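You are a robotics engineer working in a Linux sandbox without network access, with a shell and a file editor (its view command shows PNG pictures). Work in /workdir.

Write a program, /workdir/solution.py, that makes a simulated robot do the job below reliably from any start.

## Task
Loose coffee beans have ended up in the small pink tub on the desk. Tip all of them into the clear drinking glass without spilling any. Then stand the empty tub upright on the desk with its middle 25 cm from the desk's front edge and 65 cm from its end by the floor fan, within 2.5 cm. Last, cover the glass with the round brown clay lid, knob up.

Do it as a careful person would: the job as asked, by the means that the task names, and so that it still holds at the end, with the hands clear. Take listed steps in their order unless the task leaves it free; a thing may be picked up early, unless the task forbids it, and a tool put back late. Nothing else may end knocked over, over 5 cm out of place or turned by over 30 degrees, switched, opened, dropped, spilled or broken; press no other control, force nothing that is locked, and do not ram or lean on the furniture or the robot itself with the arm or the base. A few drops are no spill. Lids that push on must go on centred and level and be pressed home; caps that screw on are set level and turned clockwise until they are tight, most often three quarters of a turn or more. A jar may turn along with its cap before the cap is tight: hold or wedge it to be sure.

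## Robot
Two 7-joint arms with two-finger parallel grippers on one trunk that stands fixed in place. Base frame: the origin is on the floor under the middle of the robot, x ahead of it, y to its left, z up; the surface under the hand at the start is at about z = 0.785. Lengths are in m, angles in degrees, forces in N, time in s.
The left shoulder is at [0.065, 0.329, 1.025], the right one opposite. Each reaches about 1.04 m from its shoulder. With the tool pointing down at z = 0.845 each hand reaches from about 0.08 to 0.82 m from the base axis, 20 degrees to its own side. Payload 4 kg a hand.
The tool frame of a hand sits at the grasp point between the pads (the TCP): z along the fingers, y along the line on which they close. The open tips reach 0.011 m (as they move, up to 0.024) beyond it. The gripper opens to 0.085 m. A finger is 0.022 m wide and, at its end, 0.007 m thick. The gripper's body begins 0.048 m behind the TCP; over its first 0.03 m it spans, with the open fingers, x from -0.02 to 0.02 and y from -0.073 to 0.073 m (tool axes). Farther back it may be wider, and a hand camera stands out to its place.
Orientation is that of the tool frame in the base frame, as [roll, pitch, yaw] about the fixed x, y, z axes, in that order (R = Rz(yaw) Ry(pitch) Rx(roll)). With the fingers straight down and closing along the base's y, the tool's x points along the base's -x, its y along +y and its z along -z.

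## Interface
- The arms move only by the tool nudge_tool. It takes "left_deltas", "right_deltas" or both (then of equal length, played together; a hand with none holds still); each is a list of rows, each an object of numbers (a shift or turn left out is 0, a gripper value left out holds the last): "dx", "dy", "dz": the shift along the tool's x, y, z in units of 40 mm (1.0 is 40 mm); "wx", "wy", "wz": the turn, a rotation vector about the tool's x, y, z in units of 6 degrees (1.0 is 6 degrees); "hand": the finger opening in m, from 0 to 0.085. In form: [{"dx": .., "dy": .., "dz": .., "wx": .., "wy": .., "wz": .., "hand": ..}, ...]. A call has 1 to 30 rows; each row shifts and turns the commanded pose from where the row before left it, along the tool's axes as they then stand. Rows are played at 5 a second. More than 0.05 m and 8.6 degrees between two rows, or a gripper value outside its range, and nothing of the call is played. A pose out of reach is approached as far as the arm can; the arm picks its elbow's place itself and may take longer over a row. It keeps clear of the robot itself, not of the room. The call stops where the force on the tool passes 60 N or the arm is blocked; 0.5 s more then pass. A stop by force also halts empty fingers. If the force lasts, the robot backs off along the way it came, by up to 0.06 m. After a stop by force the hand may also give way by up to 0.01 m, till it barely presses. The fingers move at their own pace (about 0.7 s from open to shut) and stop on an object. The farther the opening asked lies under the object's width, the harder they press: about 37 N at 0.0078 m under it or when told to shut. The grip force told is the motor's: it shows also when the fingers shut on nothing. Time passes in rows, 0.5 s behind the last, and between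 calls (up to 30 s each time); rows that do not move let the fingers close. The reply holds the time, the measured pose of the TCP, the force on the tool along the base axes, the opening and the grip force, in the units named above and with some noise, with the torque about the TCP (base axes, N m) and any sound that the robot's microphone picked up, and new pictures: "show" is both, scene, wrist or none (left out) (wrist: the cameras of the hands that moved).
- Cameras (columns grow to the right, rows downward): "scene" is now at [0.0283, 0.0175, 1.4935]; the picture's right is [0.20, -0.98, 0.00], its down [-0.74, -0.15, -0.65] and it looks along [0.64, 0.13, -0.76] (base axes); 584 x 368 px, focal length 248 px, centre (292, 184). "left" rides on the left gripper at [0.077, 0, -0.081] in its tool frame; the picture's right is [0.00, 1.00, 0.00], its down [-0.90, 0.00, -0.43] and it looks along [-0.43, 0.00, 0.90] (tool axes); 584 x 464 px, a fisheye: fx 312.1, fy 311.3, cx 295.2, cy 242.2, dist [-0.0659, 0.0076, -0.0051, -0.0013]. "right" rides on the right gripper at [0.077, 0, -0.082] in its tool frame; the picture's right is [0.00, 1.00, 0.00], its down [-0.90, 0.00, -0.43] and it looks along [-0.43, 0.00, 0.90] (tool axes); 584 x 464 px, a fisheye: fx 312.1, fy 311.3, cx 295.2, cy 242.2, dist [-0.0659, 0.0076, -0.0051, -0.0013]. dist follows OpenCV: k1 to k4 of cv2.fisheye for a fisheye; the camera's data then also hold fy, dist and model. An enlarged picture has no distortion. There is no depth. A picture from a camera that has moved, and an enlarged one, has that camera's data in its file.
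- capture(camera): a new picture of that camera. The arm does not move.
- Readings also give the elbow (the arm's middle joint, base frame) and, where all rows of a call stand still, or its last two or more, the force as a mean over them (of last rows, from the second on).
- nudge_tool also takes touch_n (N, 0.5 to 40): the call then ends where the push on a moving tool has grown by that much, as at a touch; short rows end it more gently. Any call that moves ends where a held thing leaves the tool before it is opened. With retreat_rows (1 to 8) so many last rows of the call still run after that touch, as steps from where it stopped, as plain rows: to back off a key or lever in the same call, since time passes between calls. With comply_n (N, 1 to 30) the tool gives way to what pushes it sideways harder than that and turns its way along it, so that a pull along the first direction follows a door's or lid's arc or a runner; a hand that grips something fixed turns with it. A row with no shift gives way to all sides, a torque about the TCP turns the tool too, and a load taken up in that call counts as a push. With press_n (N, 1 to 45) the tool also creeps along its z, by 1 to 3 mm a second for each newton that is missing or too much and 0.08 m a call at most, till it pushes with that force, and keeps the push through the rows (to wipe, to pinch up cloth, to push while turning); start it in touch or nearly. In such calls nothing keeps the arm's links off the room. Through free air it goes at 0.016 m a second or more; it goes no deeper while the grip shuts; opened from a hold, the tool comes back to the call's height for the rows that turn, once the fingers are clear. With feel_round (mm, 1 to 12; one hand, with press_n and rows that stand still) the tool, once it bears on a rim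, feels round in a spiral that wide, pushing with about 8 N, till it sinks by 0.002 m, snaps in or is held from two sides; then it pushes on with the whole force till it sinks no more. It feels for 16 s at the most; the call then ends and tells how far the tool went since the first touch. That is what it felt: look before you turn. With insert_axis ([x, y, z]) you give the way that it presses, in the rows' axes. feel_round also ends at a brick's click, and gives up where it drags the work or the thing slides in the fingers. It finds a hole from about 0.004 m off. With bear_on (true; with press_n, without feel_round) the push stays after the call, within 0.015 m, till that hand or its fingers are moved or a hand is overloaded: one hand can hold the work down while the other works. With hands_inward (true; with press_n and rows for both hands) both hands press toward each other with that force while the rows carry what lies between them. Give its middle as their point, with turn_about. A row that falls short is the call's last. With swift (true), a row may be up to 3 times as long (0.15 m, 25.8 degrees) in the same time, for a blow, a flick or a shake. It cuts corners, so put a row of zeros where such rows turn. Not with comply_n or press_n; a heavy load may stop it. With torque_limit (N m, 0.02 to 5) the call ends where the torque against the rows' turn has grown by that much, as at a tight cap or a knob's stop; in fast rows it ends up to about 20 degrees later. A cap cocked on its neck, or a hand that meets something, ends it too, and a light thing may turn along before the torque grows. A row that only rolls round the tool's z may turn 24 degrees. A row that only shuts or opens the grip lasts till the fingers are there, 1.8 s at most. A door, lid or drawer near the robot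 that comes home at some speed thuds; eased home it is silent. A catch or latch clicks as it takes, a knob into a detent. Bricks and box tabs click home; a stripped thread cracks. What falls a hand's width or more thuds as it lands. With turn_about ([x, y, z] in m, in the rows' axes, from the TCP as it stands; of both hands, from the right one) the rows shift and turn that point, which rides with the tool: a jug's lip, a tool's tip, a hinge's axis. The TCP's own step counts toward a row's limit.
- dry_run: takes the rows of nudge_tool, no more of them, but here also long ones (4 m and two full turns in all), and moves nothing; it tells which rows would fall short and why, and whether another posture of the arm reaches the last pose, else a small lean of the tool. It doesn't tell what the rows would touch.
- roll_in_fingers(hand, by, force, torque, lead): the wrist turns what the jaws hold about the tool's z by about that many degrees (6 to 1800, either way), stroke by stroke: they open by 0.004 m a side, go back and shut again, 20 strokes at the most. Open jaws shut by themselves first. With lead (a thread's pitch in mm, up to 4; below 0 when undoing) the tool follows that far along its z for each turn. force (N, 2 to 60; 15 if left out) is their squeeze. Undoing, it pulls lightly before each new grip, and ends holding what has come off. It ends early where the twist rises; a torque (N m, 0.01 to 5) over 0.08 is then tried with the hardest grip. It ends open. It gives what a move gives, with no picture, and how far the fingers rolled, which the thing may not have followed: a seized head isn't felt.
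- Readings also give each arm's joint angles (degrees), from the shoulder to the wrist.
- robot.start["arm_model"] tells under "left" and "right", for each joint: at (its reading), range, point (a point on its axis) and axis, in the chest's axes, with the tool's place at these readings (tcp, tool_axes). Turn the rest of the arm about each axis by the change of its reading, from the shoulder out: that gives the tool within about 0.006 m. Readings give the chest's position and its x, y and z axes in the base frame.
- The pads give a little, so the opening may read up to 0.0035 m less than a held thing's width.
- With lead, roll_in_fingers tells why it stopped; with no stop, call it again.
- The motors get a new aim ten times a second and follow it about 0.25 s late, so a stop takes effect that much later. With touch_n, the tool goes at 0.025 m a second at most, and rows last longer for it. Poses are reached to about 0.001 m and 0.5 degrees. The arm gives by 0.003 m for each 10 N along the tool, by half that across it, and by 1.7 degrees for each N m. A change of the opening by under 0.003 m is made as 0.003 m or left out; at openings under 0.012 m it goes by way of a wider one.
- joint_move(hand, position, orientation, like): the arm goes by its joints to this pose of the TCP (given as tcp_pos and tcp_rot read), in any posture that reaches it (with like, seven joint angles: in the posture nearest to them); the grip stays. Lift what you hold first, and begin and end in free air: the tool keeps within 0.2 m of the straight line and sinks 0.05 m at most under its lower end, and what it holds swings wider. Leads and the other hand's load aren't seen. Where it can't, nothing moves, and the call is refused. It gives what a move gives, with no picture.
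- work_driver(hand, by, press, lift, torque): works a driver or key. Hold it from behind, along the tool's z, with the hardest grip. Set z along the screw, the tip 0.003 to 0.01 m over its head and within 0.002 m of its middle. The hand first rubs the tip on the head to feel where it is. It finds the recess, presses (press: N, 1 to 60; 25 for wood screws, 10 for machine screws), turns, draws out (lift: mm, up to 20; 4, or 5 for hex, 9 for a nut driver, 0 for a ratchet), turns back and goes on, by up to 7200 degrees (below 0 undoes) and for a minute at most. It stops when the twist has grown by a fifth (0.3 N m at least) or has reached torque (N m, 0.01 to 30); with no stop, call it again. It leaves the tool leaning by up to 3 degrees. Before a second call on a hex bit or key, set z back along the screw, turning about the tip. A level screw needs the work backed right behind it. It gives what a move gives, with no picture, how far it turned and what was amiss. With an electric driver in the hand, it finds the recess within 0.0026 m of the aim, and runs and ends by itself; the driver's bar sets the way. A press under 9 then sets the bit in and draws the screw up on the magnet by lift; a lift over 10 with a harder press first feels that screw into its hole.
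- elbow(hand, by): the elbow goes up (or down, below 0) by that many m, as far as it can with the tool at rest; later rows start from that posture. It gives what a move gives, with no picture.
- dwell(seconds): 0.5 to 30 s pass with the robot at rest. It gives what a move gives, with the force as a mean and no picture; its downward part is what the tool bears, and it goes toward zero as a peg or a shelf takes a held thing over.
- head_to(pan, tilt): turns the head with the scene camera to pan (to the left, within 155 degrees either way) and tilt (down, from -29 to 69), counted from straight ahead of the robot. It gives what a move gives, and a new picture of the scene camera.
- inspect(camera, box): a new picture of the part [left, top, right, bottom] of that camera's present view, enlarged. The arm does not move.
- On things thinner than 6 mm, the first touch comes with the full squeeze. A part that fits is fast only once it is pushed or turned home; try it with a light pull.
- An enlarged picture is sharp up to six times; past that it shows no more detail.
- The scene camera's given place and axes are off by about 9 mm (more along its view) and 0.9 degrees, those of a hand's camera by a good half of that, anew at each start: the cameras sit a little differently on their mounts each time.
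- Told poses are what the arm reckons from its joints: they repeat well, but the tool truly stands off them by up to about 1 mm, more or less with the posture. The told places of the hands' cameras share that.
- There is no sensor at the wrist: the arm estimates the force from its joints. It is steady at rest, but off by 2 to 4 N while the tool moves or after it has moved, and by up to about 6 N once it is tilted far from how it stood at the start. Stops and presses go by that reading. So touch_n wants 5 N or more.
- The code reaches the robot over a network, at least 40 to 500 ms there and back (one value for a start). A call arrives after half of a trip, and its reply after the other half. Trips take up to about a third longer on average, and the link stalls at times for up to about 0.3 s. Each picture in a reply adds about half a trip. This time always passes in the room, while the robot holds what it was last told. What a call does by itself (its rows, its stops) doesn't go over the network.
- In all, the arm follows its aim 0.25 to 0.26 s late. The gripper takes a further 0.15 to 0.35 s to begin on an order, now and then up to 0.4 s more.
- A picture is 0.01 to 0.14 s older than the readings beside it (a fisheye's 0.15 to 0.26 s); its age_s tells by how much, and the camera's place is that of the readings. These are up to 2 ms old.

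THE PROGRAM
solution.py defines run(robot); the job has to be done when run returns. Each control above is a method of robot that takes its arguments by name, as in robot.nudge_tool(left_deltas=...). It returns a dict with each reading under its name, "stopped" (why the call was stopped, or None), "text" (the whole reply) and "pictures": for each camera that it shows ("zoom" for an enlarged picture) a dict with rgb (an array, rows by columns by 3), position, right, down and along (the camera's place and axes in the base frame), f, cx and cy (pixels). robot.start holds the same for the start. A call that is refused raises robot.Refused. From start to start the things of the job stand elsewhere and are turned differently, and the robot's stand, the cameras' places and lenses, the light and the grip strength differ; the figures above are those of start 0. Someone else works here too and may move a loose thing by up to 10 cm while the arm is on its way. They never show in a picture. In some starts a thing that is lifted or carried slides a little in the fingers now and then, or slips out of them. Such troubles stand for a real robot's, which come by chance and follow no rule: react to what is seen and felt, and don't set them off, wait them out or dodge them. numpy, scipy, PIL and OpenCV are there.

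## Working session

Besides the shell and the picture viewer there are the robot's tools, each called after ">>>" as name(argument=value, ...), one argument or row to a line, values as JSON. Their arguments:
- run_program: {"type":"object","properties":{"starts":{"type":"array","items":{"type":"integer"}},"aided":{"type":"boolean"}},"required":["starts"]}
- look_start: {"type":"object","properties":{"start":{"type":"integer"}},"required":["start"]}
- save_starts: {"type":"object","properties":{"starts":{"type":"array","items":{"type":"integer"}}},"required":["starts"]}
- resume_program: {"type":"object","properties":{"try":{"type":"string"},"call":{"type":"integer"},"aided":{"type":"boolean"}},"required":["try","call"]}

Start 0 reads:
t: 0.0
left_tcp_pos: [0.3463, 0.3025, 1.1945]
left_tcp_rot: [180.0, 0.0, -179.9]
left_ft_force: [0.0, 0.0, 0.0]
left_torque: [0.0, 0.0, 0.0]
left_gripper_width: 0.0851
left_grasp_force: 0.0
left_joint angles: [98.4, -19.8, 63.9, 83.6, 18.4, 104.6, 148.8]
left_elbow: [0.0889, 0.4651, 1.4229]
right_tcp_pos: [0.4595, 0.0019, 1.1561]
right_tcp_rot: [-180.0, 0.0, -180.0]
right_ft_force: [0.0, 0.0, 0.0]
right_torque: [0.0, 0.0, 0.0]
right_gripper_width: 0.0851
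right_grasp_force: 0.0
right_joint angles: [39.1, 30.8, -1.1, 44.5, 0.5, 104.6, 140.1]
right_elbow: [0.2309, -0.1979, 1.386]
chest position: [0.0, -0.0, 1.0249]
chest axes: [[1.0, 0.0, 0.0], [0.0, 1.0, 0.0], [0.0, 0.0, 1.0]]
head pan, tilt: [11.7, 49.1]
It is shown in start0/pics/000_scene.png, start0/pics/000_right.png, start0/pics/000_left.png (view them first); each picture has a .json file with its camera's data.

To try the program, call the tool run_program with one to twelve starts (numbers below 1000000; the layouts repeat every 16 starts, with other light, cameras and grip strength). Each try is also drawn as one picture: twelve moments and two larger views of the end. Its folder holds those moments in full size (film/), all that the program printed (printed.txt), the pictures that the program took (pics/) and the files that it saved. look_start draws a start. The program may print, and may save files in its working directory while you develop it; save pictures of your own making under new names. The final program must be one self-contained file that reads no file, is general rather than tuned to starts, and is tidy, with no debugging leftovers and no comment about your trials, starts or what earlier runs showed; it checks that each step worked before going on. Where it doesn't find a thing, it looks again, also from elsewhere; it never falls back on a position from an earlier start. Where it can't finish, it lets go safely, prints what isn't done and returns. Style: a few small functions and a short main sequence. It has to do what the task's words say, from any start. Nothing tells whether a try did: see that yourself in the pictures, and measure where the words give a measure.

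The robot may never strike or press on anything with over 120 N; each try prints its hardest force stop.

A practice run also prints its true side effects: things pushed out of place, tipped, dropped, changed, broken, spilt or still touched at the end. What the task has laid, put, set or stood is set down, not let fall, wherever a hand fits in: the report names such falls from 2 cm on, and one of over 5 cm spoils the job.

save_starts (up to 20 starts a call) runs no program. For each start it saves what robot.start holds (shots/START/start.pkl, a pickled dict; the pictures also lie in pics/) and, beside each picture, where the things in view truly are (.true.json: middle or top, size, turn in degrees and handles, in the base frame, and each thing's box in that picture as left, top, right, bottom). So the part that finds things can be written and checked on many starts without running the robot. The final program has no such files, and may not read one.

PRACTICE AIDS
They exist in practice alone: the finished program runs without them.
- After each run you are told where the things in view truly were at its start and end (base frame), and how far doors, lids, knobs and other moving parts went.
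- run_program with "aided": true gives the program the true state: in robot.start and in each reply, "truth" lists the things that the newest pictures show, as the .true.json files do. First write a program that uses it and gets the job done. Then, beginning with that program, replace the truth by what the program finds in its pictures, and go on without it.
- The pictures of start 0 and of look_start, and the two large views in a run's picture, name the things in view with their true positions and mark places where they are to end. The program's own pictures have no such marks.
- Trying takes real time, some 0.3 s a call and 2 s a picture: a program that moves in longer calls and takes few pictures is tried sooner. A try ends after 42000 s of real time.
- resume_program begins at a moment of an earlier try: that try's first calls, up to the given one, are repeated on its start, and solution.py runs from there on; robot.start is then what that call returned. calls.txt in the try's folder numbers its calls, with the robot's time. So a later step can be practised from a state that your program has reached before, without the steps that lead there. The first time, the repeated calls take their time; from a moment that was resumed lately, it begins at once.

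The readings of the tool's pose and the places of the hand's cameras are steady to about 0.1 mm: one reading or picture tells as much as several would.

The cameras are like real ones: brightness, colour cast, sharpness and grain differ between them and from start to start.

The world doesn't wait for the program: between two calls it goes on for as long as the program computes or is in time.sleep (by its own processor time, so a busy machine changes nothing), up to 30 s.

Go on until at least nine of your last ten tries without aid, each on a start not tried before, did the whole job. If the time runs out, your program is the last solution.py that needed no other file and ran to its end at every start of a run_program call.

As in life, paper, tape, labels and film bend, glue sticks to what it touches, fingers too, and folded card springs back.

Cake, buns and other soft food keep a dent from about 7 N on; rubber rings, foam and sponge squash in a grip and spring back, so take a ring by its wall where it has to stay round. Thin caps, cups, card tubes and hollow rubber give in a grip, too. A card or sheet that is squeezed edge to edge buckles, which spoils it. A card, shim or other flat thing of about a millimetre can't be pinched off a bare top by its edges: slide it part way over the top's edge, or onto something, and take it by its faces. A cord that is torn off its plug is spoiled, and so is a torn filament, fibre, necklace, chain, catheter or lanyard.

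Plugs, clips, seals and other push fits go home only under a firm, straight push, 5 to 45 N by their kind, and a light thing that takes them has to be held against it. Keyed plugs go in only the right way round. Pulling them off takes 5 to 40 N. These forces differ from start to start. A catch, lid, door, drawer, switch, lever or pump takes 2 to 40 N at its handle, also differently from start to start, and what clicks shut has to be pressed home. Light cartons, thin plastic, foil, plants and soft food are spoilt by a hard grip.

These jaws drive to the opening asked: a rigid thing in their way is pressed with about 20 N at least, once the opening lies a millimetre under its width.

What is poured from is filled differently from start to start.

```bash
cd /workdir; ls -laR . | head -50; cat start0/pics/*.json; nproc; python3 -c "import cv2, scipy, numpy; print(cv2.__version__, scipy.__version__, numpy.__version__)"
```

```text
.:
total 16
drwxr-xr-x  4 agent agent 4096 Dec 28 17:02 .
drwxr-xr-x 22 root  root  4096 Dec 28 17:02 ..
drwxr-xr-x  2 agent agent 4096 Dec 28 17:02 pics
drwxr-xr-x  3 agent agent 4096 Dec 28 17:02 start0

./pics:
total 8
drwxr-xr-x 2 agent agent 4096 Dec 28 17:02 .
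drwxr-xr-x 4 agent agent 4096 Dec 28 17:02 ..

./start0:
total 12
drwxr-xr-x 3 agent agent 4096 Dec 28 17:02 .
drwxr-xr-x 4 agent agent 4096 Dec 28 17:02 ..
drwxr-xr-x 2 agent agent 4096 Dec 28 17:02 pics

./start0/pics:
total 956
drwxr-xr-x 2 agent agent   4096 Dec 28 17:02 .
drwxr-xr-x 3 agent agent   4096 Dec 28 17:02 ..
-rw-r--r-- 1 agent agent    270 Jan  1  1970 000_left.json
-rw-r--r-- 1 agent agent 336477 Jan  1  1970 000_left.png
-rw-r--r-- 1 agent agent    272 Jan  1  1970 000_right.json
-rw-r--r-- 1 agent agent 343152 Jan  1  1970 000_right.png
-rw-r--r-- 1 agent agent    196 Jan  1  1970 000_scene.json
-rw-r--r-- 1 agent agent 271273 Jan  1  1970 000_scene.png
{"position": [0.269, 0.3018, 1.2765], "right": [-0.0023, 1.0, 0.0006], "down": [0.9029, 0.0018, 0.4297], "along": [0.4297, 0.0015, -0.903], "f": 312.1, "cx": 295.2, "cy": 242.2, "fy": 311.3, "dist": [-0.0659, 0.0076, -0.0051, -0.0013], "model": "fisheye", "age_s": 0.17}{"position": [0.3824, 0.0019, 1.2374], "right": [0.0005, 1.0, 0.0012], "down": [0.9036, -0.0009, 0.4283], "along": [0.4283, 0.0009, -0.9036], "f": 312.1, "cx": 295.2, "cy": 242.2, "fy": 311.3, "dist": [-0.0659, 0.0076, -0.0051, -0.0013], "model": "fisheye", "age_s": 0.16}{"position": [0.0283, 0.0175, 1.4935], "right": [0.2026, -0.9793, 0.0], "down": [-0.7403, -0.1532, -0.6545], "along": [0.641, 0.1326, -0.756], "f": 248.5, "cx": 292.0, "cy": 184.0, "age_s": 0.045}2
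4.12.0 1.16.1 2.3.5
```

View /workdir/start0/pics/000_scene.png

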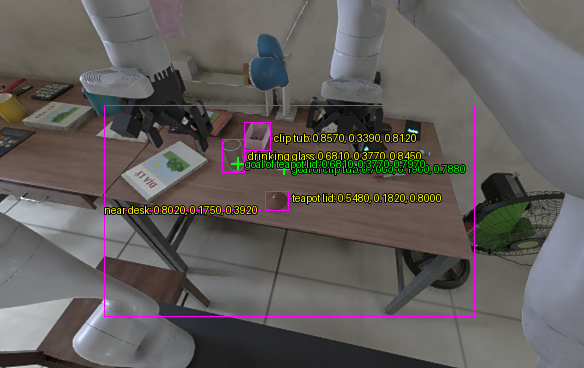

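View /workdir/start0/pics/000_right.png

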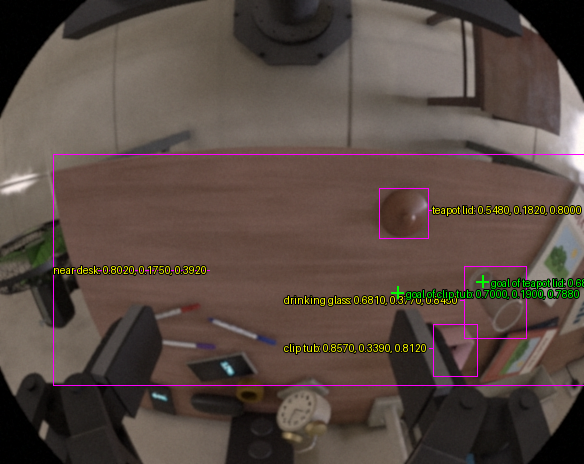

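View /workdir/start0/pics/000_left.png

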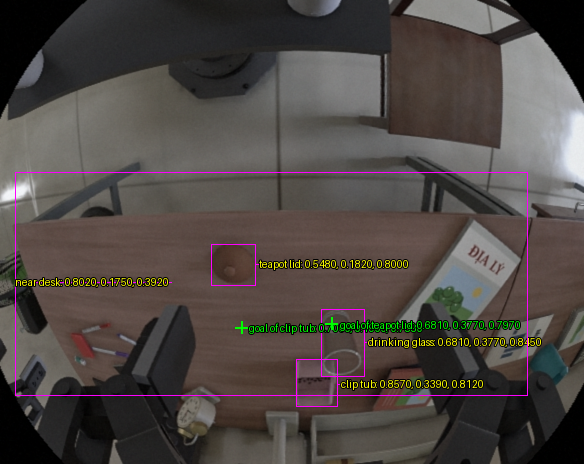

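>>> save_starts(
  starts=[0,1,2,3,4,5,6,7,8,9,10,11,12,13,14,15],
)

```text
shots/0: start.pkl, pics/000_scene.true.json, pics/000_right.true.json, pics/000_left.true.json
shots/1: start.pkl, pics/000_scene.true.json, pics/000_right.true.json, pics/000_left.true.json
shots/2: start.pkl, pics/000_scene.true.json, pics/000_right.true.json, pics/000_left.true.json
shots/3: start.pkl, pics/000_scene.true.json, pics/000_right.true.json, pics/000_left.true.json
shots/4: start.pkl, pics/000_scene.true.json, pics/000_right.true.json, pics/000_left.true.json
shots/5: start.pkl, pics/000_scene.true.json, pics/000_right.true.json, pics/000_left.true.json
shots/6: start.pkl, pics/000_scene.true.json, pics/000_right.true.json, pics/000_left.true.json
shots/7: start.pkl, pics/000_scene.true.json, pics/000_right.true.json, pics/000_left.true.json
shots/8: start.pkl, pics/000_scene.true.json, pics/000_right.true.json, pics/000_left.true.json
shots/9: start.pkl, pics/000_scene.true.json, pics/000_right.true.json, pics/000_left.true.json
shots/10: start.pkl, pics/000_scene.true.json, pics/000_right.true.json, pics/000_left.true.json
shots/11: start.pkl, pics/000_scene.true.json, pics/000_right.true.json, pics/000_left.true.json
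shots/12: start.pkl, pics/000_scene.true.json, pics/000_right.true.json, pics/000_left.true.json
shots/13: start.pkl, pics/000_scene.true.json, pics/000_right.true.json, pics/000_left.true.json
shots/14: start.pkl, pics/000_scene.true.json, pics/000_right.true.json, pics/000_left.true.json
shots/15: start.pkl, pics/000_scene.true.json, pics/000_right.true.json, pics/000_left.true.json
```

```bash
cd /workdir; ls -R shots/0; for f in shots/0/pics/*.true.json; do echo $f; cat $f; echo; done; python3 -c "
import pickle
d=pickle.load(open('shots/0/start.pkl','rb'))
for k,v in d.items():
    if k=='pictures':
        for c,p in v.items(): print(c,{a:(b if a!='rgb' else b.shape) for a,b in p.items()})
    else: print(k,':',v)
"
```

```text
shots/0:
pics
start.pkl

shots/0/pics:
000_left.json
000_left.png
000_left.true.json
000_right.json
000_right.png
000_right.true.json
000_scene.json
000_scene.png
000_scene.true.json
shots/0/pics/000_left.true.json
{"time_s": 0.0, "things": [{"name": "clip tub", "centre": [0.857, 0.339, 0.812], "size": [0.12, 0.085, 0.055], "yaw": 0.0, "tilt": 0, "foot_top_z": [0.785, 0.84], "box": [296, 359, 337, 406]}, {"name": "drinking glass", "centre": [0.681, 0.377, 0.845], "size": [0.068, 0.065, 0.12], "yaw": -8.0, "tilt": 0, "foot_top_z": [0.785, 0.905], "box": [321, 309, 364, 376]}, {"name": "near desk", "centre": [0.802, 0.175, 0.392], "size": [0.705, 1.27, 0.785], "yaw": 0.0, "tilt": 0, "foot_top_z": [0.0, 0.785], "box": [15, 172, 527, 395]}, {"name": "teapot lid", "centre": [0.548, 0.182, 0.8], "size": [0.082, 0.082, 0.03], "yaw": -110.0, "tilt": 0, "foot_top_z": [0.785, 0.815], "box": [211, 244, 255, 285]}]}
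shots/0/pics/000_right.true.json
{"time_s": 0.0, "things": [{"name": "clip tub", "centre": [0.857, 0.339, 0.812], "size": [0.12, 0.085, 0.055], "yaw": 0.0, "tilt": 0, "foot_top_z": [0.785, 0.84], "box": [433, 324, 477, 376]}, {"name": "drinking glass", "centre": [0.681, 0.377, 0.845], "size": [0.068, 0.065, 0.12], "yaw": -8.0, "tilt": 0, "foot_top_z": [0.785, 0.905], "box": [464, 266, 526, 338]}, {"name": "near desk", "centre": [0.802, 0.175, 0.392], "size": [0.705, 1.27, 0.785], "yaw": 0.0, "tilt": 0, "foot_top_z": [0.0, 0.785], "box": [53, 154, 602, 385]}, {"name": "teapot lid", "centre": [0.548, 0.182, 0.8], "size": [0.082, 0.082, 0.03], "yaw": -110.0, "tilt": 0, "foot_top_z": [0.785, 0.815], "box": [379, 188, 428, 238]}]}
shots/0/pics/000_scene.true.json
{"time_s": 0.0, "things": [{"name": "clip tub", "centre": [0.857, 0.339, 0.812], "size": [0.12, 0.085, 0.055], "yaw": 0.0, "tilt": 0, "foot_top_z": [0.785, 0.84], "box": [244, 122, 270, 150]}, {"name": "drinking glass", "centre": [0.681, 0.377, 0.845], "size": [0.068, 0.065, 0.12], "yaw": -8.0, "tilt": 0, "foot_top_z": [0.785, 0.905], "box": [222, 139, 244, 172]}, {"name": "near desk", "centre": [0.802, 0.175, 0.392], "size": [0.705, 1.27, 0.785], "yaw": 0.0, "tilt": 0, "foot_top_z": [0.0, 0.785], "box": [104, 105, 474, 316]}, {"name": "teapot lid", "centre": [0.548, 0.182, 0.8], "size": [0.082, 0.082, 0.03], "yaw": -110.0, "tilt": 0, "foot_top_z": [0.785, 0.815], "box": [265, 191, 288, 210]}]}
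stopped : None
text : t: 0.0
left_tcp_pos: [0.3463, 0.3025, 1.1945]
left_tcp_rot: [180.0, 0.0, -179.9]
left_ft_force: [0.0, 0.0, 0.0]
left_torque: [0.0, 0.0, 0.0]
left_gripper_width: 0.0851
left_grasp_force: 0.0
left_joint angles: [98.4, -19.8, 63.9, 83.6, 18.4, 104.6, 148.8]
left_elbow: [0.0889, 0.4651, 1.4229]
right_tcp_pos: [0.4595, 0.0019, 1.1561]
right_tcp_rot: [-180.0, 0.0, -180.0]
right_ft_force: [0.0, 0.0, 0.0]
right_torque: [0.0, 0.0, 0.0]
right_gripper_width: 0.0851
right_grasp_force: 0.0
right_joint angles: [39.1, 30.8, -1.1, 44.5, 0.5, 104.6, 140.1]
right_elbow: [0.2309, -0.1979, 1.386]
chest position: [0.0, -0.0, 1.0249]
chest axes: [[1.0, 0.0, 0.0], [0.0, 1.0, 0.0], [0.0, 0.0, 1.0]]
head pan, tilt: [11.7, 49.1]
t : 0.0
left_tcp_pos : [0.3463, 0.3025, 1.1945]
left_tcp_rot : [180.0, 0.0, -179.9]
left_ft_force : [0.0, 0.0, 0.0]
left_torque : [0.0, 0.0, 0.0]
left_gripper_width : 0.0851
left_grasp_force : 0.0
left_joint angles : [98.4, -19.8, 63.9, 83.6, 18.4, 104.6, 148.8]
left_elbow : [0.0889, 0.4651, 1.4229]
right_tcp_pos : [0.4595, 0.0019, 1.1561]
right_tcp_rot : [-180.0, 0.0, -180.0]
right_ft_force : [0.0, 0.0, 0.0]
right_torque : [0.0, 0.0, 0.0]
right_gripper_width : 0.0851
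right_grasp_force : 0.0
right_joint angles : [39.1, 30.8, -1.1, 44.5, 0.5, 104.6, 140.1]
right_elbow : [0.2309, -0.1979, 1.386]
chest position : [0.0, -0.0, 1.0249]
chest axes : [[1.0, 0.0, 0.0], [0.0, 1.0, 0.0], [0.0, 0.0, 1.0]]
head pan, tilt : [11.7, 49.1]
scene {'position': array([0.0283, 0.0175, 1.4935]), 'right': array([ 0.2026, -0.9793,  0.    ]), 'down': array([-0.7403, -0.1532, -0.6545]), 'along': array([ 0.641 ,  0.1326, -0.756 ]), 'f': 248.5, 'cx': 292.0, 'cy': 184.0, 'age_s': 0.045, 'rgb': (368, 584, 3)}
right {'position': array([0.3824, 0.0019, 1.2374]), 'right': array([5.0e-04, 1.0e+00, 1.2e-03]), 'down': array([ 9.036e-01, -9.000e-04,  4.283e-01]), 'along': array([ 4.283e-01,  9.000e-04, -9.036e-01]), 'f': 312.1, 'cx': 295.2, 'cy': 242.2, 'fy': 311.3, 'dist': array([-0.0659,  0.0076, -0.0051, -0.0013]), 'model': 'fisheye', 'age_s': 0.16, 'rgb': (464, 584, 3)}
left {'position': array([0.269 , 0.3018, 1.2765]), 'right': array([-2.3e-03,  1.0e+00,  6.0e-04]), 'down': array([0.9029, 0.0018, 0.4297]), 'along': array([ 0.4297,  0.0015, -0.903 ]), 'f': 312.1, 'cx': 295.2, 'cy': 242.2, 'fy': 311.3, 'dist': array([-0.0659,  0.0076, -0.0051, -0.0013]), 'model': 'fisheye', 'age_s': 0.17, 'rgb': (464, 584, 3)}
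arm_model : {'left': {'at': [98.38, -19.84, 63.94, 83.58, 18.39, 104.64, 148.85], 'range': [[-175.0, 175.0], [-126.0, 126.0], [-175.0, 175.0], [2.0, 145.0], [-175.0, 175.0], [-117.0, 117.0], [-175.0, 175.0]], 'point': [[0.06, 0.33, -0.1284], [0.0653, 0.3292, 0.0], [0.082, 0.3989, 0.1979], [0.0889, 0.4646, 0.3977], [0.2581, 0.3558, 0.4525], [0.3458, 0.3028, 0.4793], [0.3459, 0.3026, 0.3119]], 'axis': [[0.0, 0.0, -1.0], [0.9893, -0.1457, 0.0], [0.0495, 0.3358, 0.9406], [0.5577, 0.772, -0.3049], [0.8289, -0.4987, 0.2533], [0.5155, 0.8569, 0.0003], [0.0008, -0.0001, -1.0]], 'slides': [False, False, False, False, False, False, False], 'tcp': [0.346, 0.3026, 0.1698], 'tool_axes': [[-1.0, -0.0021, -0.0008], [-0.0021, 1.0, -0.0001], [0.0008, -0.0001, -1.0]]}, 'right': {'at': [39.09, 30.82, -1.06, 44.54, 0.52, 104.65, 140.11], 'range': [[-175.0, 175.0], [-126.0, 126.0], [-175.0, 175.0], [2.0, 145.0], [-175.0, 175.0], [-117.0, 117.0], [-175.0, 175.0]], 'point': [[0.06, -0.33, -0.1284], [0.0634, -0.3342, 0.0], [0.1511, -0.2711, 0.1807], [0.2307, -0.1983, 0.3614], [0.3814, -0.0642, 0.4141], [0.4599, 0.0017, 0.4409], [0.4597, 0.0019, 0.2734]], 'axis': [[0.0, 0.0, 1.0], [-0.6306, 0.7761, 0.0], [-0.3977, -0.3231, -0.8587], [-0.6428, 0.766, 0.0095], [-0.7427, -0.6201, -0.2527], [-0.641, 0.7675, 0.0006], [0.0005, -0.0004, 1.0]], 'slides': [False, False, False, False, False, False, False], 'tcp': [0.4596, 0.0019, 0.1314], 'tool_axes': [[-1.0, 0.0004, 0.0005], [0.0004, 1.0, 0.0004], [-0.0005, 0.0004, -1.0]]}}
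```

```bash
cd /workdir; cat > tab.py <<'E'
import json,pickle,glob,sys
for s in sorted(int(p.split('/')[1]) for p in glob.glob('shots/*')):
    th={}
    seen={}
    for c in ['scene','left','right']:
        for t in json.load(open(f'shots/{s}/pics/000_{c}.true.json'))['things']:
            th[t['name']]=t; seen.setdefault(t['name'],'');seen[t['name']]+=c[0]
    d=pickle.load(open(f'shots/{s}/start.pkl','rb'))
    print(s,d['left_tcp_pos'],d['right_tcp_pos'],d['head pan, tilt'],d['chest position'])
    for n,t in th.items(): print('   ',n,t['centre'],t['size'],t['yaw'],t['foot_top_z'],seen[n])
E
python3 tab.py
python3 -c "
from PIL import Image
for c,(w,h) in dict(scene=(584,368),left=(584,464),right=(584,464)).items():
  for k in range(2):
    im=Image.new('RGB',(w*3,h*3))
    for i in range(8):
        im.paste(Image.open(f'shots/{i+8*k}/pics/000_{c}.png'),((i%3)*w,(i//3)*h))
    im.save(f'pics/m_{c}{k}.png')
"
```

```text
0 [0.3463, 0.3025, 1.1945] [0.4595, 0.0019, 1.1561] [11.7, 49.1] [0.0, -0.0, 1.0249]
    clip tub [0.857, 0.339, 0.812] [0.12, 0.085, 0.055] 0.0 [0.785, 0.84] slr
    drinking glass [0.681, 0.377, 0.845] [0.068, 0.065, 0.12] -8.0 [0.785, 0.905] slr
    near desk [0.802, 0.175, 0.392] [0.705, 1.27, 0.785] 0.0 [0.0, 0.785] slr
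    teapot lid [0.548, 0.182, 0.8] [0.082, 0.082, 0.03] -110.0 [0.785, 0.815] slr
1 [0.3703, -0.0662, 1.1563] [0.4145, -0.4316, 1.1557] [-37.8, 56.0] [-0.0001, -0.0, 1.0248]
    clip tub [0.605, -0.501, 0.812] [0.12, 0.085, 0.055] -45.0 [0.785, 0.84] slr
    drinking glass [0.519, -0.291, 0.845] [0.068, 0.065, 0.12] -177.0 [0.785, 0.905] slr
    near desk [0.62, -0.514, 0.392] [0.705, 1.27, 0.785] -45.0 [0.0, 0.785] slr
    teapot lid [0.281, -0.549, 0.8] [0.082, 0.082, 0.03] -2.0 [0.785, 0.815] slrTraceback (most recent call last):
  File "/workdir/tab.py", line 10, in <module>
    for n,t in th.items(): print('   ',n,t['centre'],t['size'],t['yaw'],t['foot_top_z'],seen[n])
                                                     ~^^^^^^^^
KeyError: 'size'
```

View /workdir/pics/m_scene0.png

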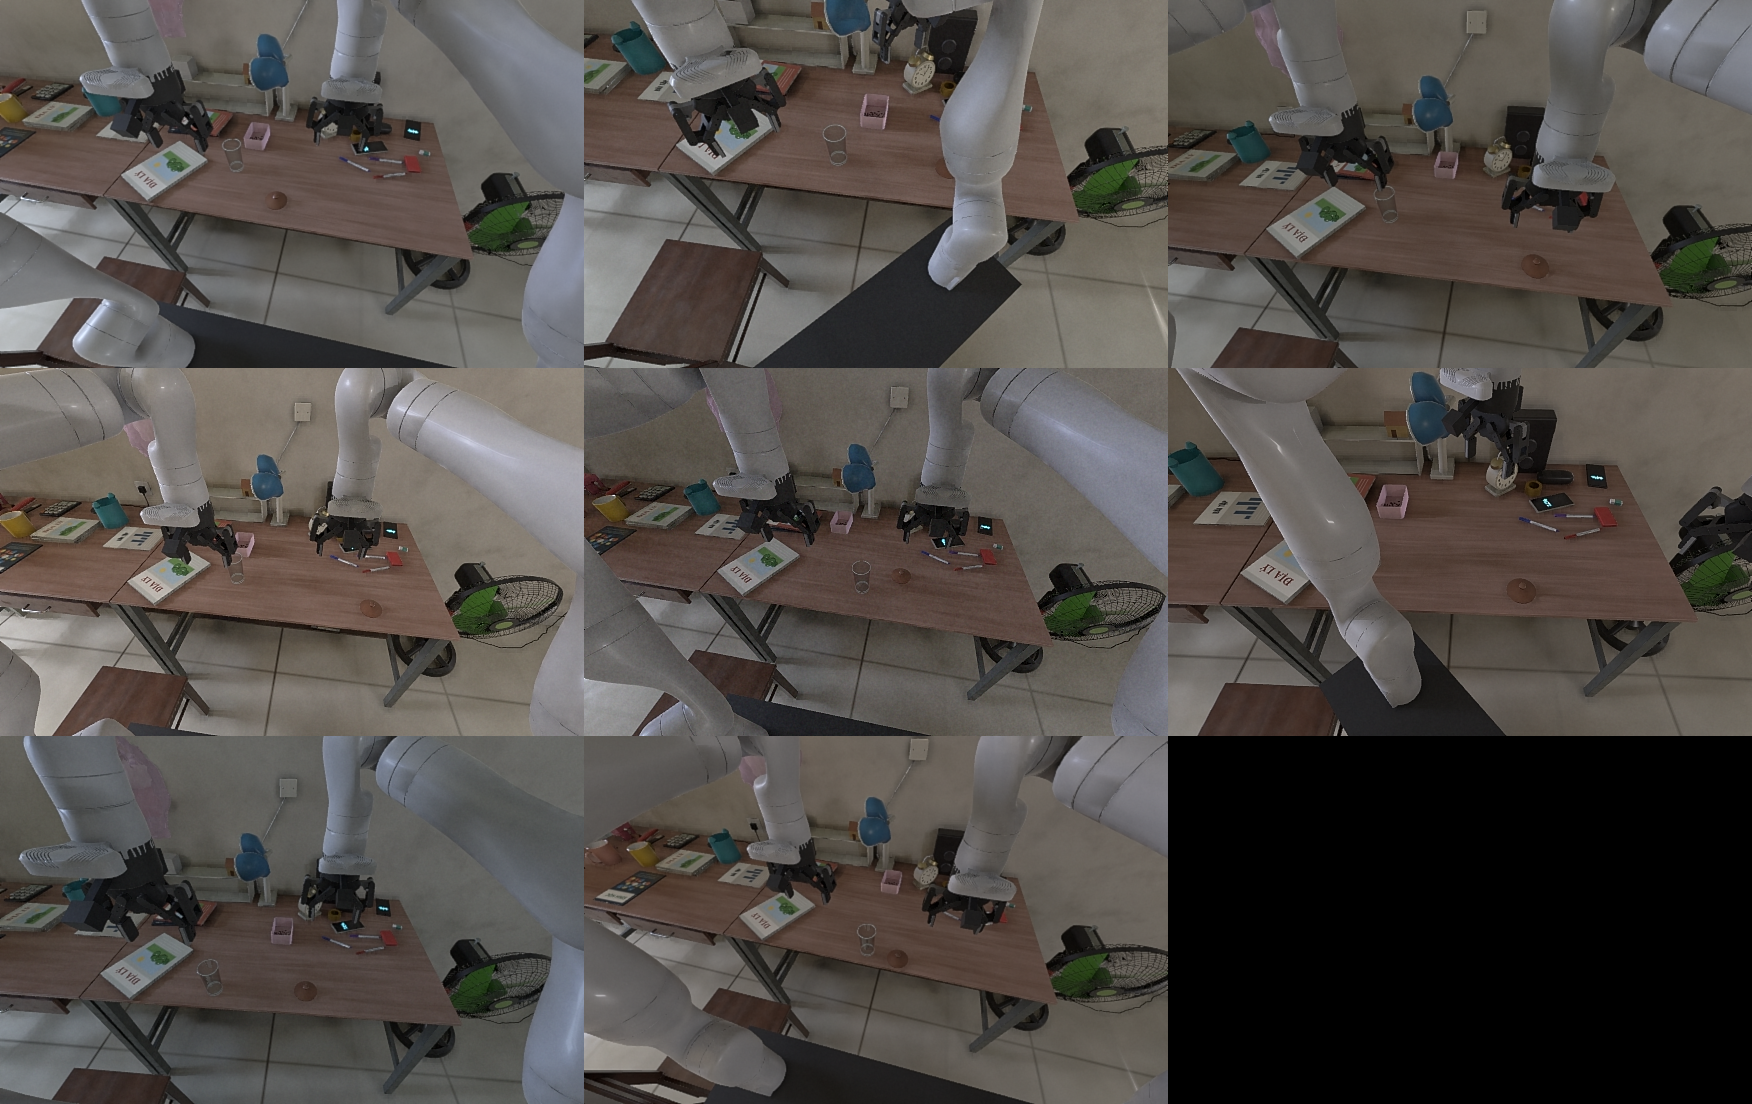

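```bash
cd /workdir; cat > tab.py <<'E'
import json,pickle,glob,sys
import numpy as np
for s in sorted(int(p.split('/')[1]) for p in glob.glob('shots/*')):
    th={}
    for c in ['scene','left','right']:
        for t in json.load(open(f'shots/{s}/pics/000_{c}.true.json'))['things']:
            if 'size' in t: th[t['name']]=t
            elif s<2: print(t)
    d=pickle.load(open(f'shots/{s}/start.pkl','rb'))
    D=th['near desk']; a=np.radians(D['yaw']); R=np.array([[np.cos(a),-np.sin(a)],[np.sin(a),np.cos(a)]])
    corner=np.array(D['centre'][:2])+R@np.array([-.3525,-.635])
    f=lambda p:np.round(R.T@(np.array(p[:2])-corner),3)
    print(s,'L',d['left_tcp_pos'],d['left_tcp_rot'][2],'R',d['right_tcp_pos'],d['right_tcp_rot'][2],d['head pan, tilt'],'desk yaw',D['yaw'],D['foot_top_z'][1],'base in desk',f([0,0]), 'goal',np.round(corner+R@[.25,.65],3))
    print('      ',' | '.join(f"{n} {t['centre'][:2]} d{f(t['centre'])} {t['size'] if s<1 or t['size']!=sz[n] else ''} yaw{t['yaw']-D['yaw']:.0f}" for n,t in th.items() if n!='near desk') if s else '')
    if s==0: sz={n:t['size'] for n,t in th.items()}
E
python3 tab.py
```

```text
0 L [0.3463, 0.3025, 1.1945] -179.9 R [0.4595, 0.0019, 1.1561] -180.0 [11.7, 49.1] desk yaw 0.0 0.785 base in desk [-0.45  0.46] goal [0.7  0.19]
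       
{'name': 'study lamp shade', 'centre': [0.698, -0.489, 1.136], 'handles': [[0.679, -0.495, 1.16]], 'moves': 'turns', 'axis': [0.71, -0.71, 0.0], 'pivot': [0.771, -0.559, 1.118], 'now': -70.0, 'shut_open': [-70.0, 10.0], 'box': [240, 0, 287, 37]}
{'name': 'study lamp shade', 'centre': [0.698, -0.489, 1.136], 'handles': [[0.679, -0.495, 1.16]], 'moves': 'turns', 'axis': [0.71, -0.71, 0.0], 'pivot': [0.771, -0.559, 1.118], 'now': -70.0, 'shut_open': [-70.0, 10.0], 'box': [-5, 366, 71, 467]}
{'name': 'study lamp shade', 'centre': [0.698, -0.489, 1.136], 'handles': [[0.679, -0.495, 1.16]], 'moves': 'turns', 'axis': [0.71, -0.71, 0.0], 'pivot': [0.771, -0.559, 1.118], 'now': -70.0, 'shut_open': [-70.0, 10.0], 'box': [194, 427, 329, 472]}
1 L [0.3703, -0.0662, 1.1563] 180.0 R [0.4145, -0.4316, 1.1557] -180.0 [-37.8, 56.0] desk yaw -45.0 0.785 base in desk [-0.449  0.56 ] goal [ 0.558 -0.431]Traceback (most recent call last):
  File "/workdir/tab.py", line 14, in <module>
    print('      ',' | '.join(f"{n} {t['centre'][:2]} d{f(t['centre'])} {t['size'] if s<1 or t['size']!=sz[n] else ''} yaw{t['yaw']-D['yaw']:.0f}" for n,t in th.items() if n!='near desk') if s else '')
                   ~~~~~~~~~~^^^^^^^^^^^^^^^^^^^^^^^^^^^^^^^^^^^^^^^^^^^^^^^^^^^^^^^^^^^^^^^^^^^^^^^^^^^^^^^^^^^^^^^^^^^^^^^^^^^^^^^^^^^^^^^^^^^^^^^^^^^^^^^^^^^^^^^^^^^^^^^^^^^^^^^^^^^^^^
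  File "/workdir/tab.py", line 14, in <genexpr>
    print('      ',' | '.join(f"{n} {t['centre'][:2]} d{f(t['centre'])} {t['size'] if s<1 or t['size']!=sz[n] else ''} yaw{t['yaw']-D['yaw']:.0f}" for n,t in th.items() if n!='near desk') if s else '')
                                                                                                        ~~^^^
KeyError: 'ballpoint pen'
```

View /workdir/pics/m_scene1.png

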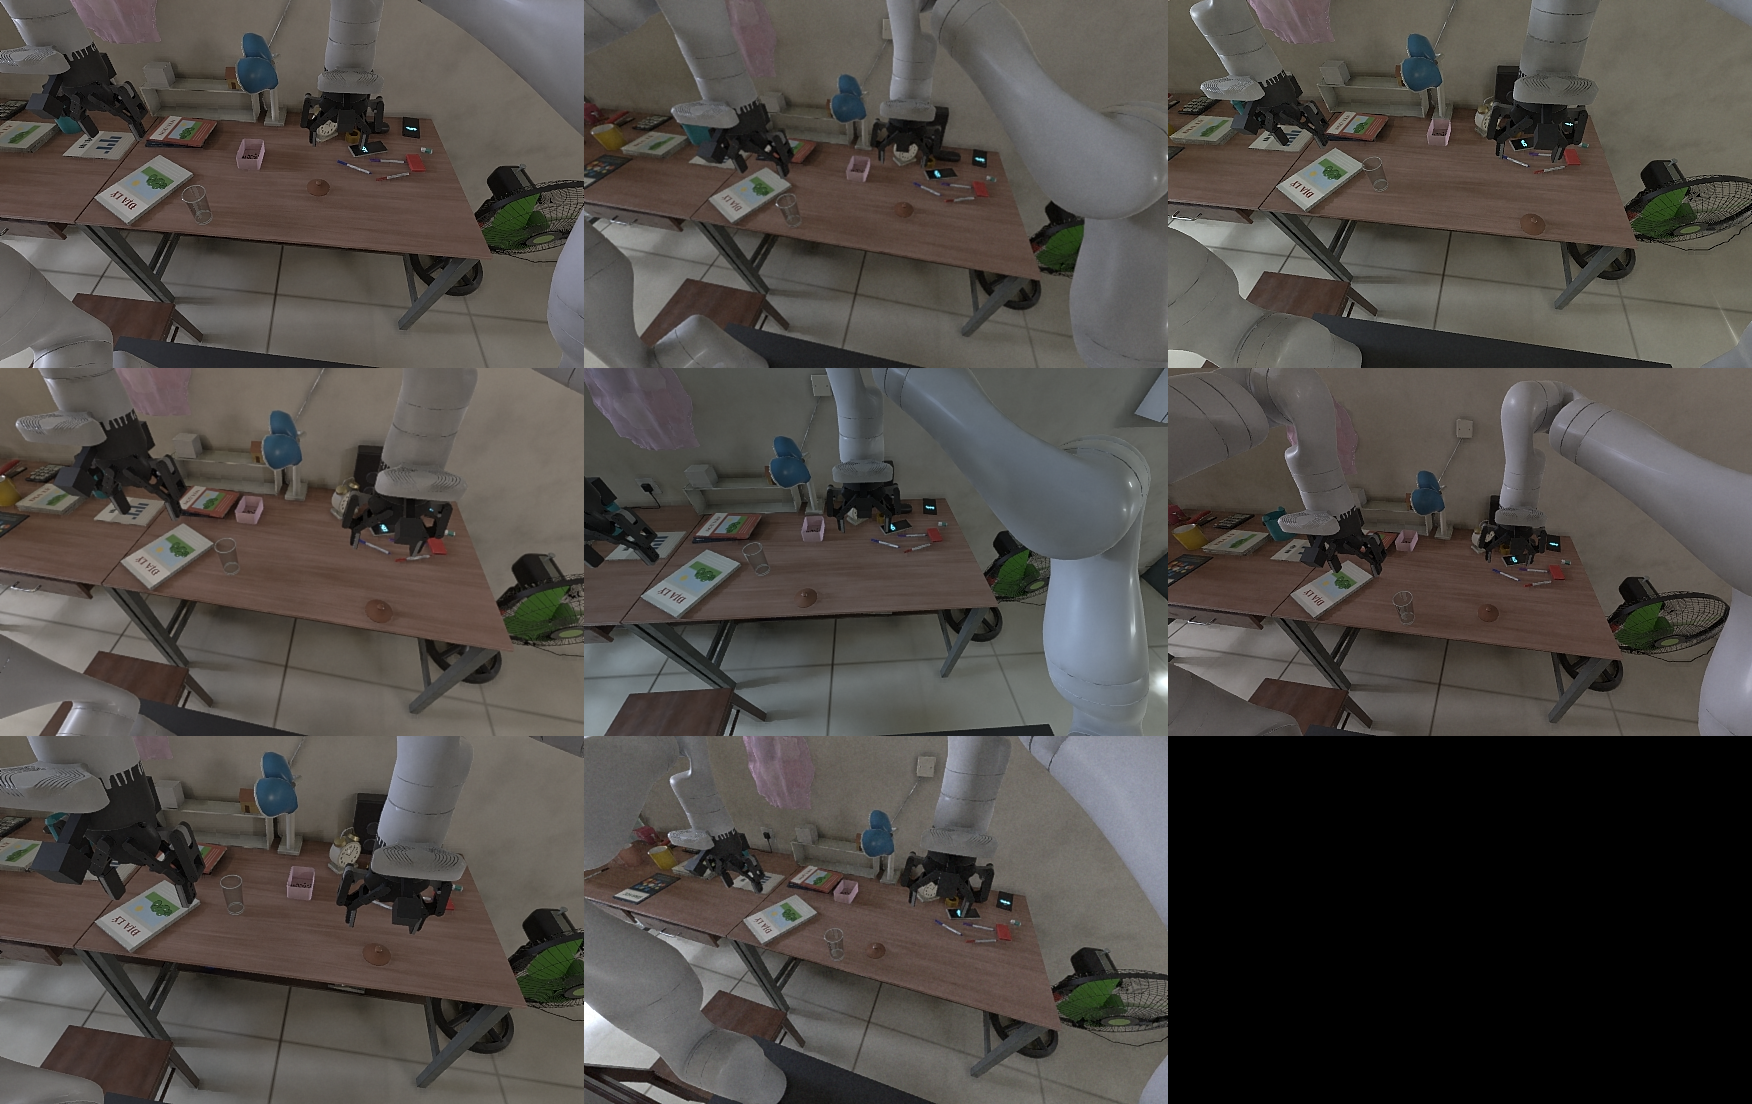

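```bash
cd /workdir; cat > tab.py <<'E'
import json,pickle,glob,sys
import numpy as np
others={}
for s in sorted(int(p.split('/')[1]) for p in glob.glob('shots/*')):
    th={}
    for c in ['scene','left','right']:
        for t in json.load(open(f'shots/{s}/pics/000_{c}.true.json'))['things']:
            if 'size' in t: th[t['name']]=t
    d=pickle.load(open(f'shots/{s}/start.pkl','rb'))
    D=th['near desk']; a=np.radians(D['yaw']); R=np.array([[np.cos(a),-np.sin(a)],[np.sin(a),np.cos(a)]])
    corner=np.array(D['centre'][:2])+R@np.array([-.3525,-.635])
    f=lambda p:np.round(R.T@(np.array(p[:2])-corner),3)
    print(s,'L',d['left_tcp_pos'],d['left_tcp_rot'][2],'R',d['right_tcp_pos'],d['right_tcp_rot'][2],d['head pan, tilt'],'desk yaw',D['yaw'],D['foot_top_z'][1],'base in desk',f([0,0]), 'goal',np.round(corner+R@[.25,.65],3))
    M=['clip tub','drinking glass','teapot lid']
    print('      ',' | '.join(f"{n[-4:]} {th[n]['centre'][:2]} d{f(th[n]['centre'])} yaw{th[n]['yaw']-D['yaw']:.0f}" for n in M if n in th))
    for n,t in th.items(): others.setdefault((n,tuple(t['size'])),[]).append((tuple(f(t['centre']).tolist()),t['foot_top_z']))
for k,v in others.items(): print(k,len(v),v[:2])
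E
python3 tab.py
```

```text
0 L [0.3463, 0.3025, 1.1945] -179.9 R [0.4595, 0.0019, 1.1561] -180.0 [11.7, 49.1] desk yaw 0.0 0.785 base in desk [-0.45  0.46] goal [0.7  0.19]
        tub [0.857, 0.339] d[0.407 0.799] yaw0 | lass [0.681, 0.377] d[0.231 0.837] yaw-8 |  lid [0.548, 0.182] d[0.098 0.642] yaw-110
1 L [0.3703, -0.0662, 1.1563] 180.0 R [0.4145, -0.4316, 1.1557] -180.0 [-37.8, 56.0] desk yaw -45.0 0.785 base in desk [-0.449  0.56 ] goal [ 0.558 -0.431]
        tub [0.605, -0.501] d[0.333 0.634] yaw0 | lass [0.519, -0.291] d[0.123 0.721] yaw-132 |  lid [0.281, -0.549] d[0.138 0.371] yaw43
2 L [0.3869, 0.2479, 1.1934] -180.0 R [0.3657, -0.0873, 1.1559] 180.0 [7.7, 41.0] desk yaw 0.0 0.785 base in desk [-0.45  0.51] goal [0.7  0.14]
        tub [0.957, 0.196] d[0.507 0.706] yaw0 | lass [0.659, 0.35] d[0.209 0.86 ] yaw-116 |  lid [0.524, -0.15] d[0.074 0.36 ] yaw-29
3 L [0.3908, 0.2418, 1.1562] -180.0 R [0.456, -0.0549, 1.1563] -179.9 [6.2, 40.7] desk yaw 0.0 0.785 base in desk [-0.5   0.51] goal [0.75 0.14]
        tub [0.869, 0.342] d[0.37  0.852] yaw0 | lass [0.672, 0.311] d[0.173 0.821] yaw172 |  lid [0.589, -0.225] d[0.089 0.285] yaw-8
4 L [0.3809, 0.2579, 1.1824] 179.9 R [0.458, -0.0411, 1.1558] 179.9 [9.9, 44.5] desk yaw 0.0 0.785 base in desk [-0.45  0.51] goal [0.7  0.14]
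        tub [0.934, 0.329] d[0.484 0.839] yaw0 | lass [0.57, 0.148] d[0.12  0.658] yaw55 |  lid [0.657, 0.003] d[0.207 0.513] yaw-16
5 L [0.3768, 0.3912, 1.1795] 180.0 R [0.4589, 0.0131, 1.1553] -180.0 [46.8, 49.4] desk yaw 45.0 0.785 base in desk [-0.45   0.561] goal [0.432 0.558]
        tub [0.388, 0.824] d[0.407 0.869] yaw0 | lass [0.193, 0.661] d[0.154 0.892] yaw-208 |  lid [0.446, 0.293] d[0.072 0.453] yaw73
6 L [0.2965, 0.232, 1.2531] 180.0 R [0.4557, -0.0569, 1.1851] 180.0 [3.6, 39.1] desk yaw 0.0 0.785 base in desk [-0.45  0.51] goal [0.7  0.14]
        tub [0.817, 0.099] d[0.367 0.609] yaw0 | lass [0.517, 0.31] d[0.067 0.82 ] yaw-33 |  lid [0.534, -0.011] d[0.084 0.499] yaw-107
7 L [0.3773, 0.262, 1.1557] 180.0 R [0.3674, -0.0783, 1.1559] -179.9 [13.4, 46.8] desk yaw 0.0 0.785 base in desk [-0.45  0.51] goal [0.7  0.14]
        tub [0.922, 0.14] d[0.472 0.65 ] yaw0 | lass [0.508, 0.157] d[0.058 0.667] yaw60 |  lid [0.498, 0.036] d[0.048 0.546] yaw-178
8 L [0.3936, 0.3748, 1.1979] 180.0 R [0.4589, -0.033, 1.1561] 180.0 [5.9, 47.8] desk yaw 0.0 0.785 base in desk [-0.45  0.51] goal [0.7  0.14]
        tub [0.798, 0.257] d[0.348 0.767] yaw0 | lass [0.505, 0.352] d[0.055 0.862] yaw-57 |  lid [0.673, -0.008] d[0.223 0.502] yaw180
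9 L [0.3476, 0.3022, 1.1944] -179.9 R [0.459, 0.0226, 1.1765] 180.0 [10.9, 43.7] desk yaw 0.0 0.785 base in desk [-0.45  0.46] goal [0.7  0.19]
        tub [0.837, 0.234] d[0.387 0.694] yaw0 | lass [0.51, 0.409] d[0.06  0.869] yaw-97 |  lid [0.652, 0.002] d[0.202 0.462] yaw77
10 L [0.4088, 0.4165, 1.1558] -180.0 R [0.3728, -0.0521, 1.1964] 180.0 [8.0, 49.3] desk yaw 0.0 0.785 base in desk [-0.45  0.46] goal [0.7  0.19]
        tub [0.909, 0.239] d[0.459 0.699] yaw0 | lass [0.599, 0.408] d[0.149 0.868] yaw-77 |  lid [0.494, -0.146] d[0.044 0.314] yaw-167
11 L [0.3343, 0.3155, 1.238] -179.9 R [0.3701, -0.0684, 1.1904] -180.0 [11.4, 46.0] desk yaw 0.0 0.785 base in desk [-0.45  0.51] goal [0.7  0.14]
        tub [0.893, 0.372] d[0.443 0.882] yaw0 | lass [0.588, 0.348] d[0.138 0.858] yaw29 |  lid [0.509, -0.151] d[0.059 0.359] yaw-112
12 L [0.3572, 0.41, 1.2085] 179.9 R [0.4597, 0.0006, 1.1811] -180.0 [-2.9, 43.9] desk yaw 0.0 0.785 base in desk [-0.5   0.46] goal [0.75 0.19]
        tub [0.927, 0.235] d[0.428 0.695] yaw0 | lass [0.705, 0.409] d[0.205 0.869] yaw8 |  lid [0.565, 0.22] d[0.065 0.68 ] yaw22
13 L [0.3558, 0.2914, 1.1774] -180.0 R [0.458, -0.0404, 1.1559] -180.0 [7.6, 38.6] desk yaw 0.0 0.785 base in desk [-0.45  0.46] goal [0.7  0.19]
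        tub [0.955, 0.431] d[0.505 0.891] yaw0 | lass [0.502, 0.284] d[0.052 0.744] yaw-43 |  lid [0.57, -0.016] d[0.12  0.444] yaw-130
14 L [0.2868, 0.2437, 1.2454] -180.0 R [0.3717, -0.0589, 1.1558] -180.0 [8.8, 46.4] desk yaw 0.0 0.785 base in desk [-0.5   0.51] goal [0.75 0.14]
        tub [0.871, 0.125] d[0.372 0.635] yaw0 | lass [0.73, 0.326] d[0.23  0.836] yaw95 |  lid [0.611, -0.134] d[0.111 0.376] yaw10
15 L [0.389, 0.492, 1.1557] 180.0 R [0.3762, 0.0032, 1.2287] 180.0 [17.4, 44.1] desk yaw 0.0 0.785 base in desk [-0.45  0.46] goal [0.7  0.19]
        tub [0.863, 0.43] d[0.413 0.89 ] yaw0 | lass [0.5, 0.319] d[0.05  0.779] yaw174 |  lid [0.569, 0.183] d[0.119 0.643] yaw-11
('clip tub', (0.12, 0.085, 0.055)) 16 [((0.407, 0.799), [0.785, 0.84]), ((0.333, 0.634), [0.785, 0.84])]
('drinking glass', (0.068, 0.065, 0.12)) 16 [((0.231, 0.837), [0.785, 0.905]), ((0.123, 0.721), [0.785, 0.905])]
('near desk', (0.705, 1.27, 0.785)) 16 [((0.352, 0.635), [0.0, 0.785]), ((0.352, 0.635), [0.0, 0.785])]
('teapot lid', (0.082, 0.082, 0.03)) 16 [((0.098, 0.642), [0.785, 0.815]), ((0.138, 0.371), [0.785, 0.815])]
('ballpoint pen', (0.14, 0.01, 0.01)) 1 [((0.336, 0.371), [0.785, 0.794])]
```

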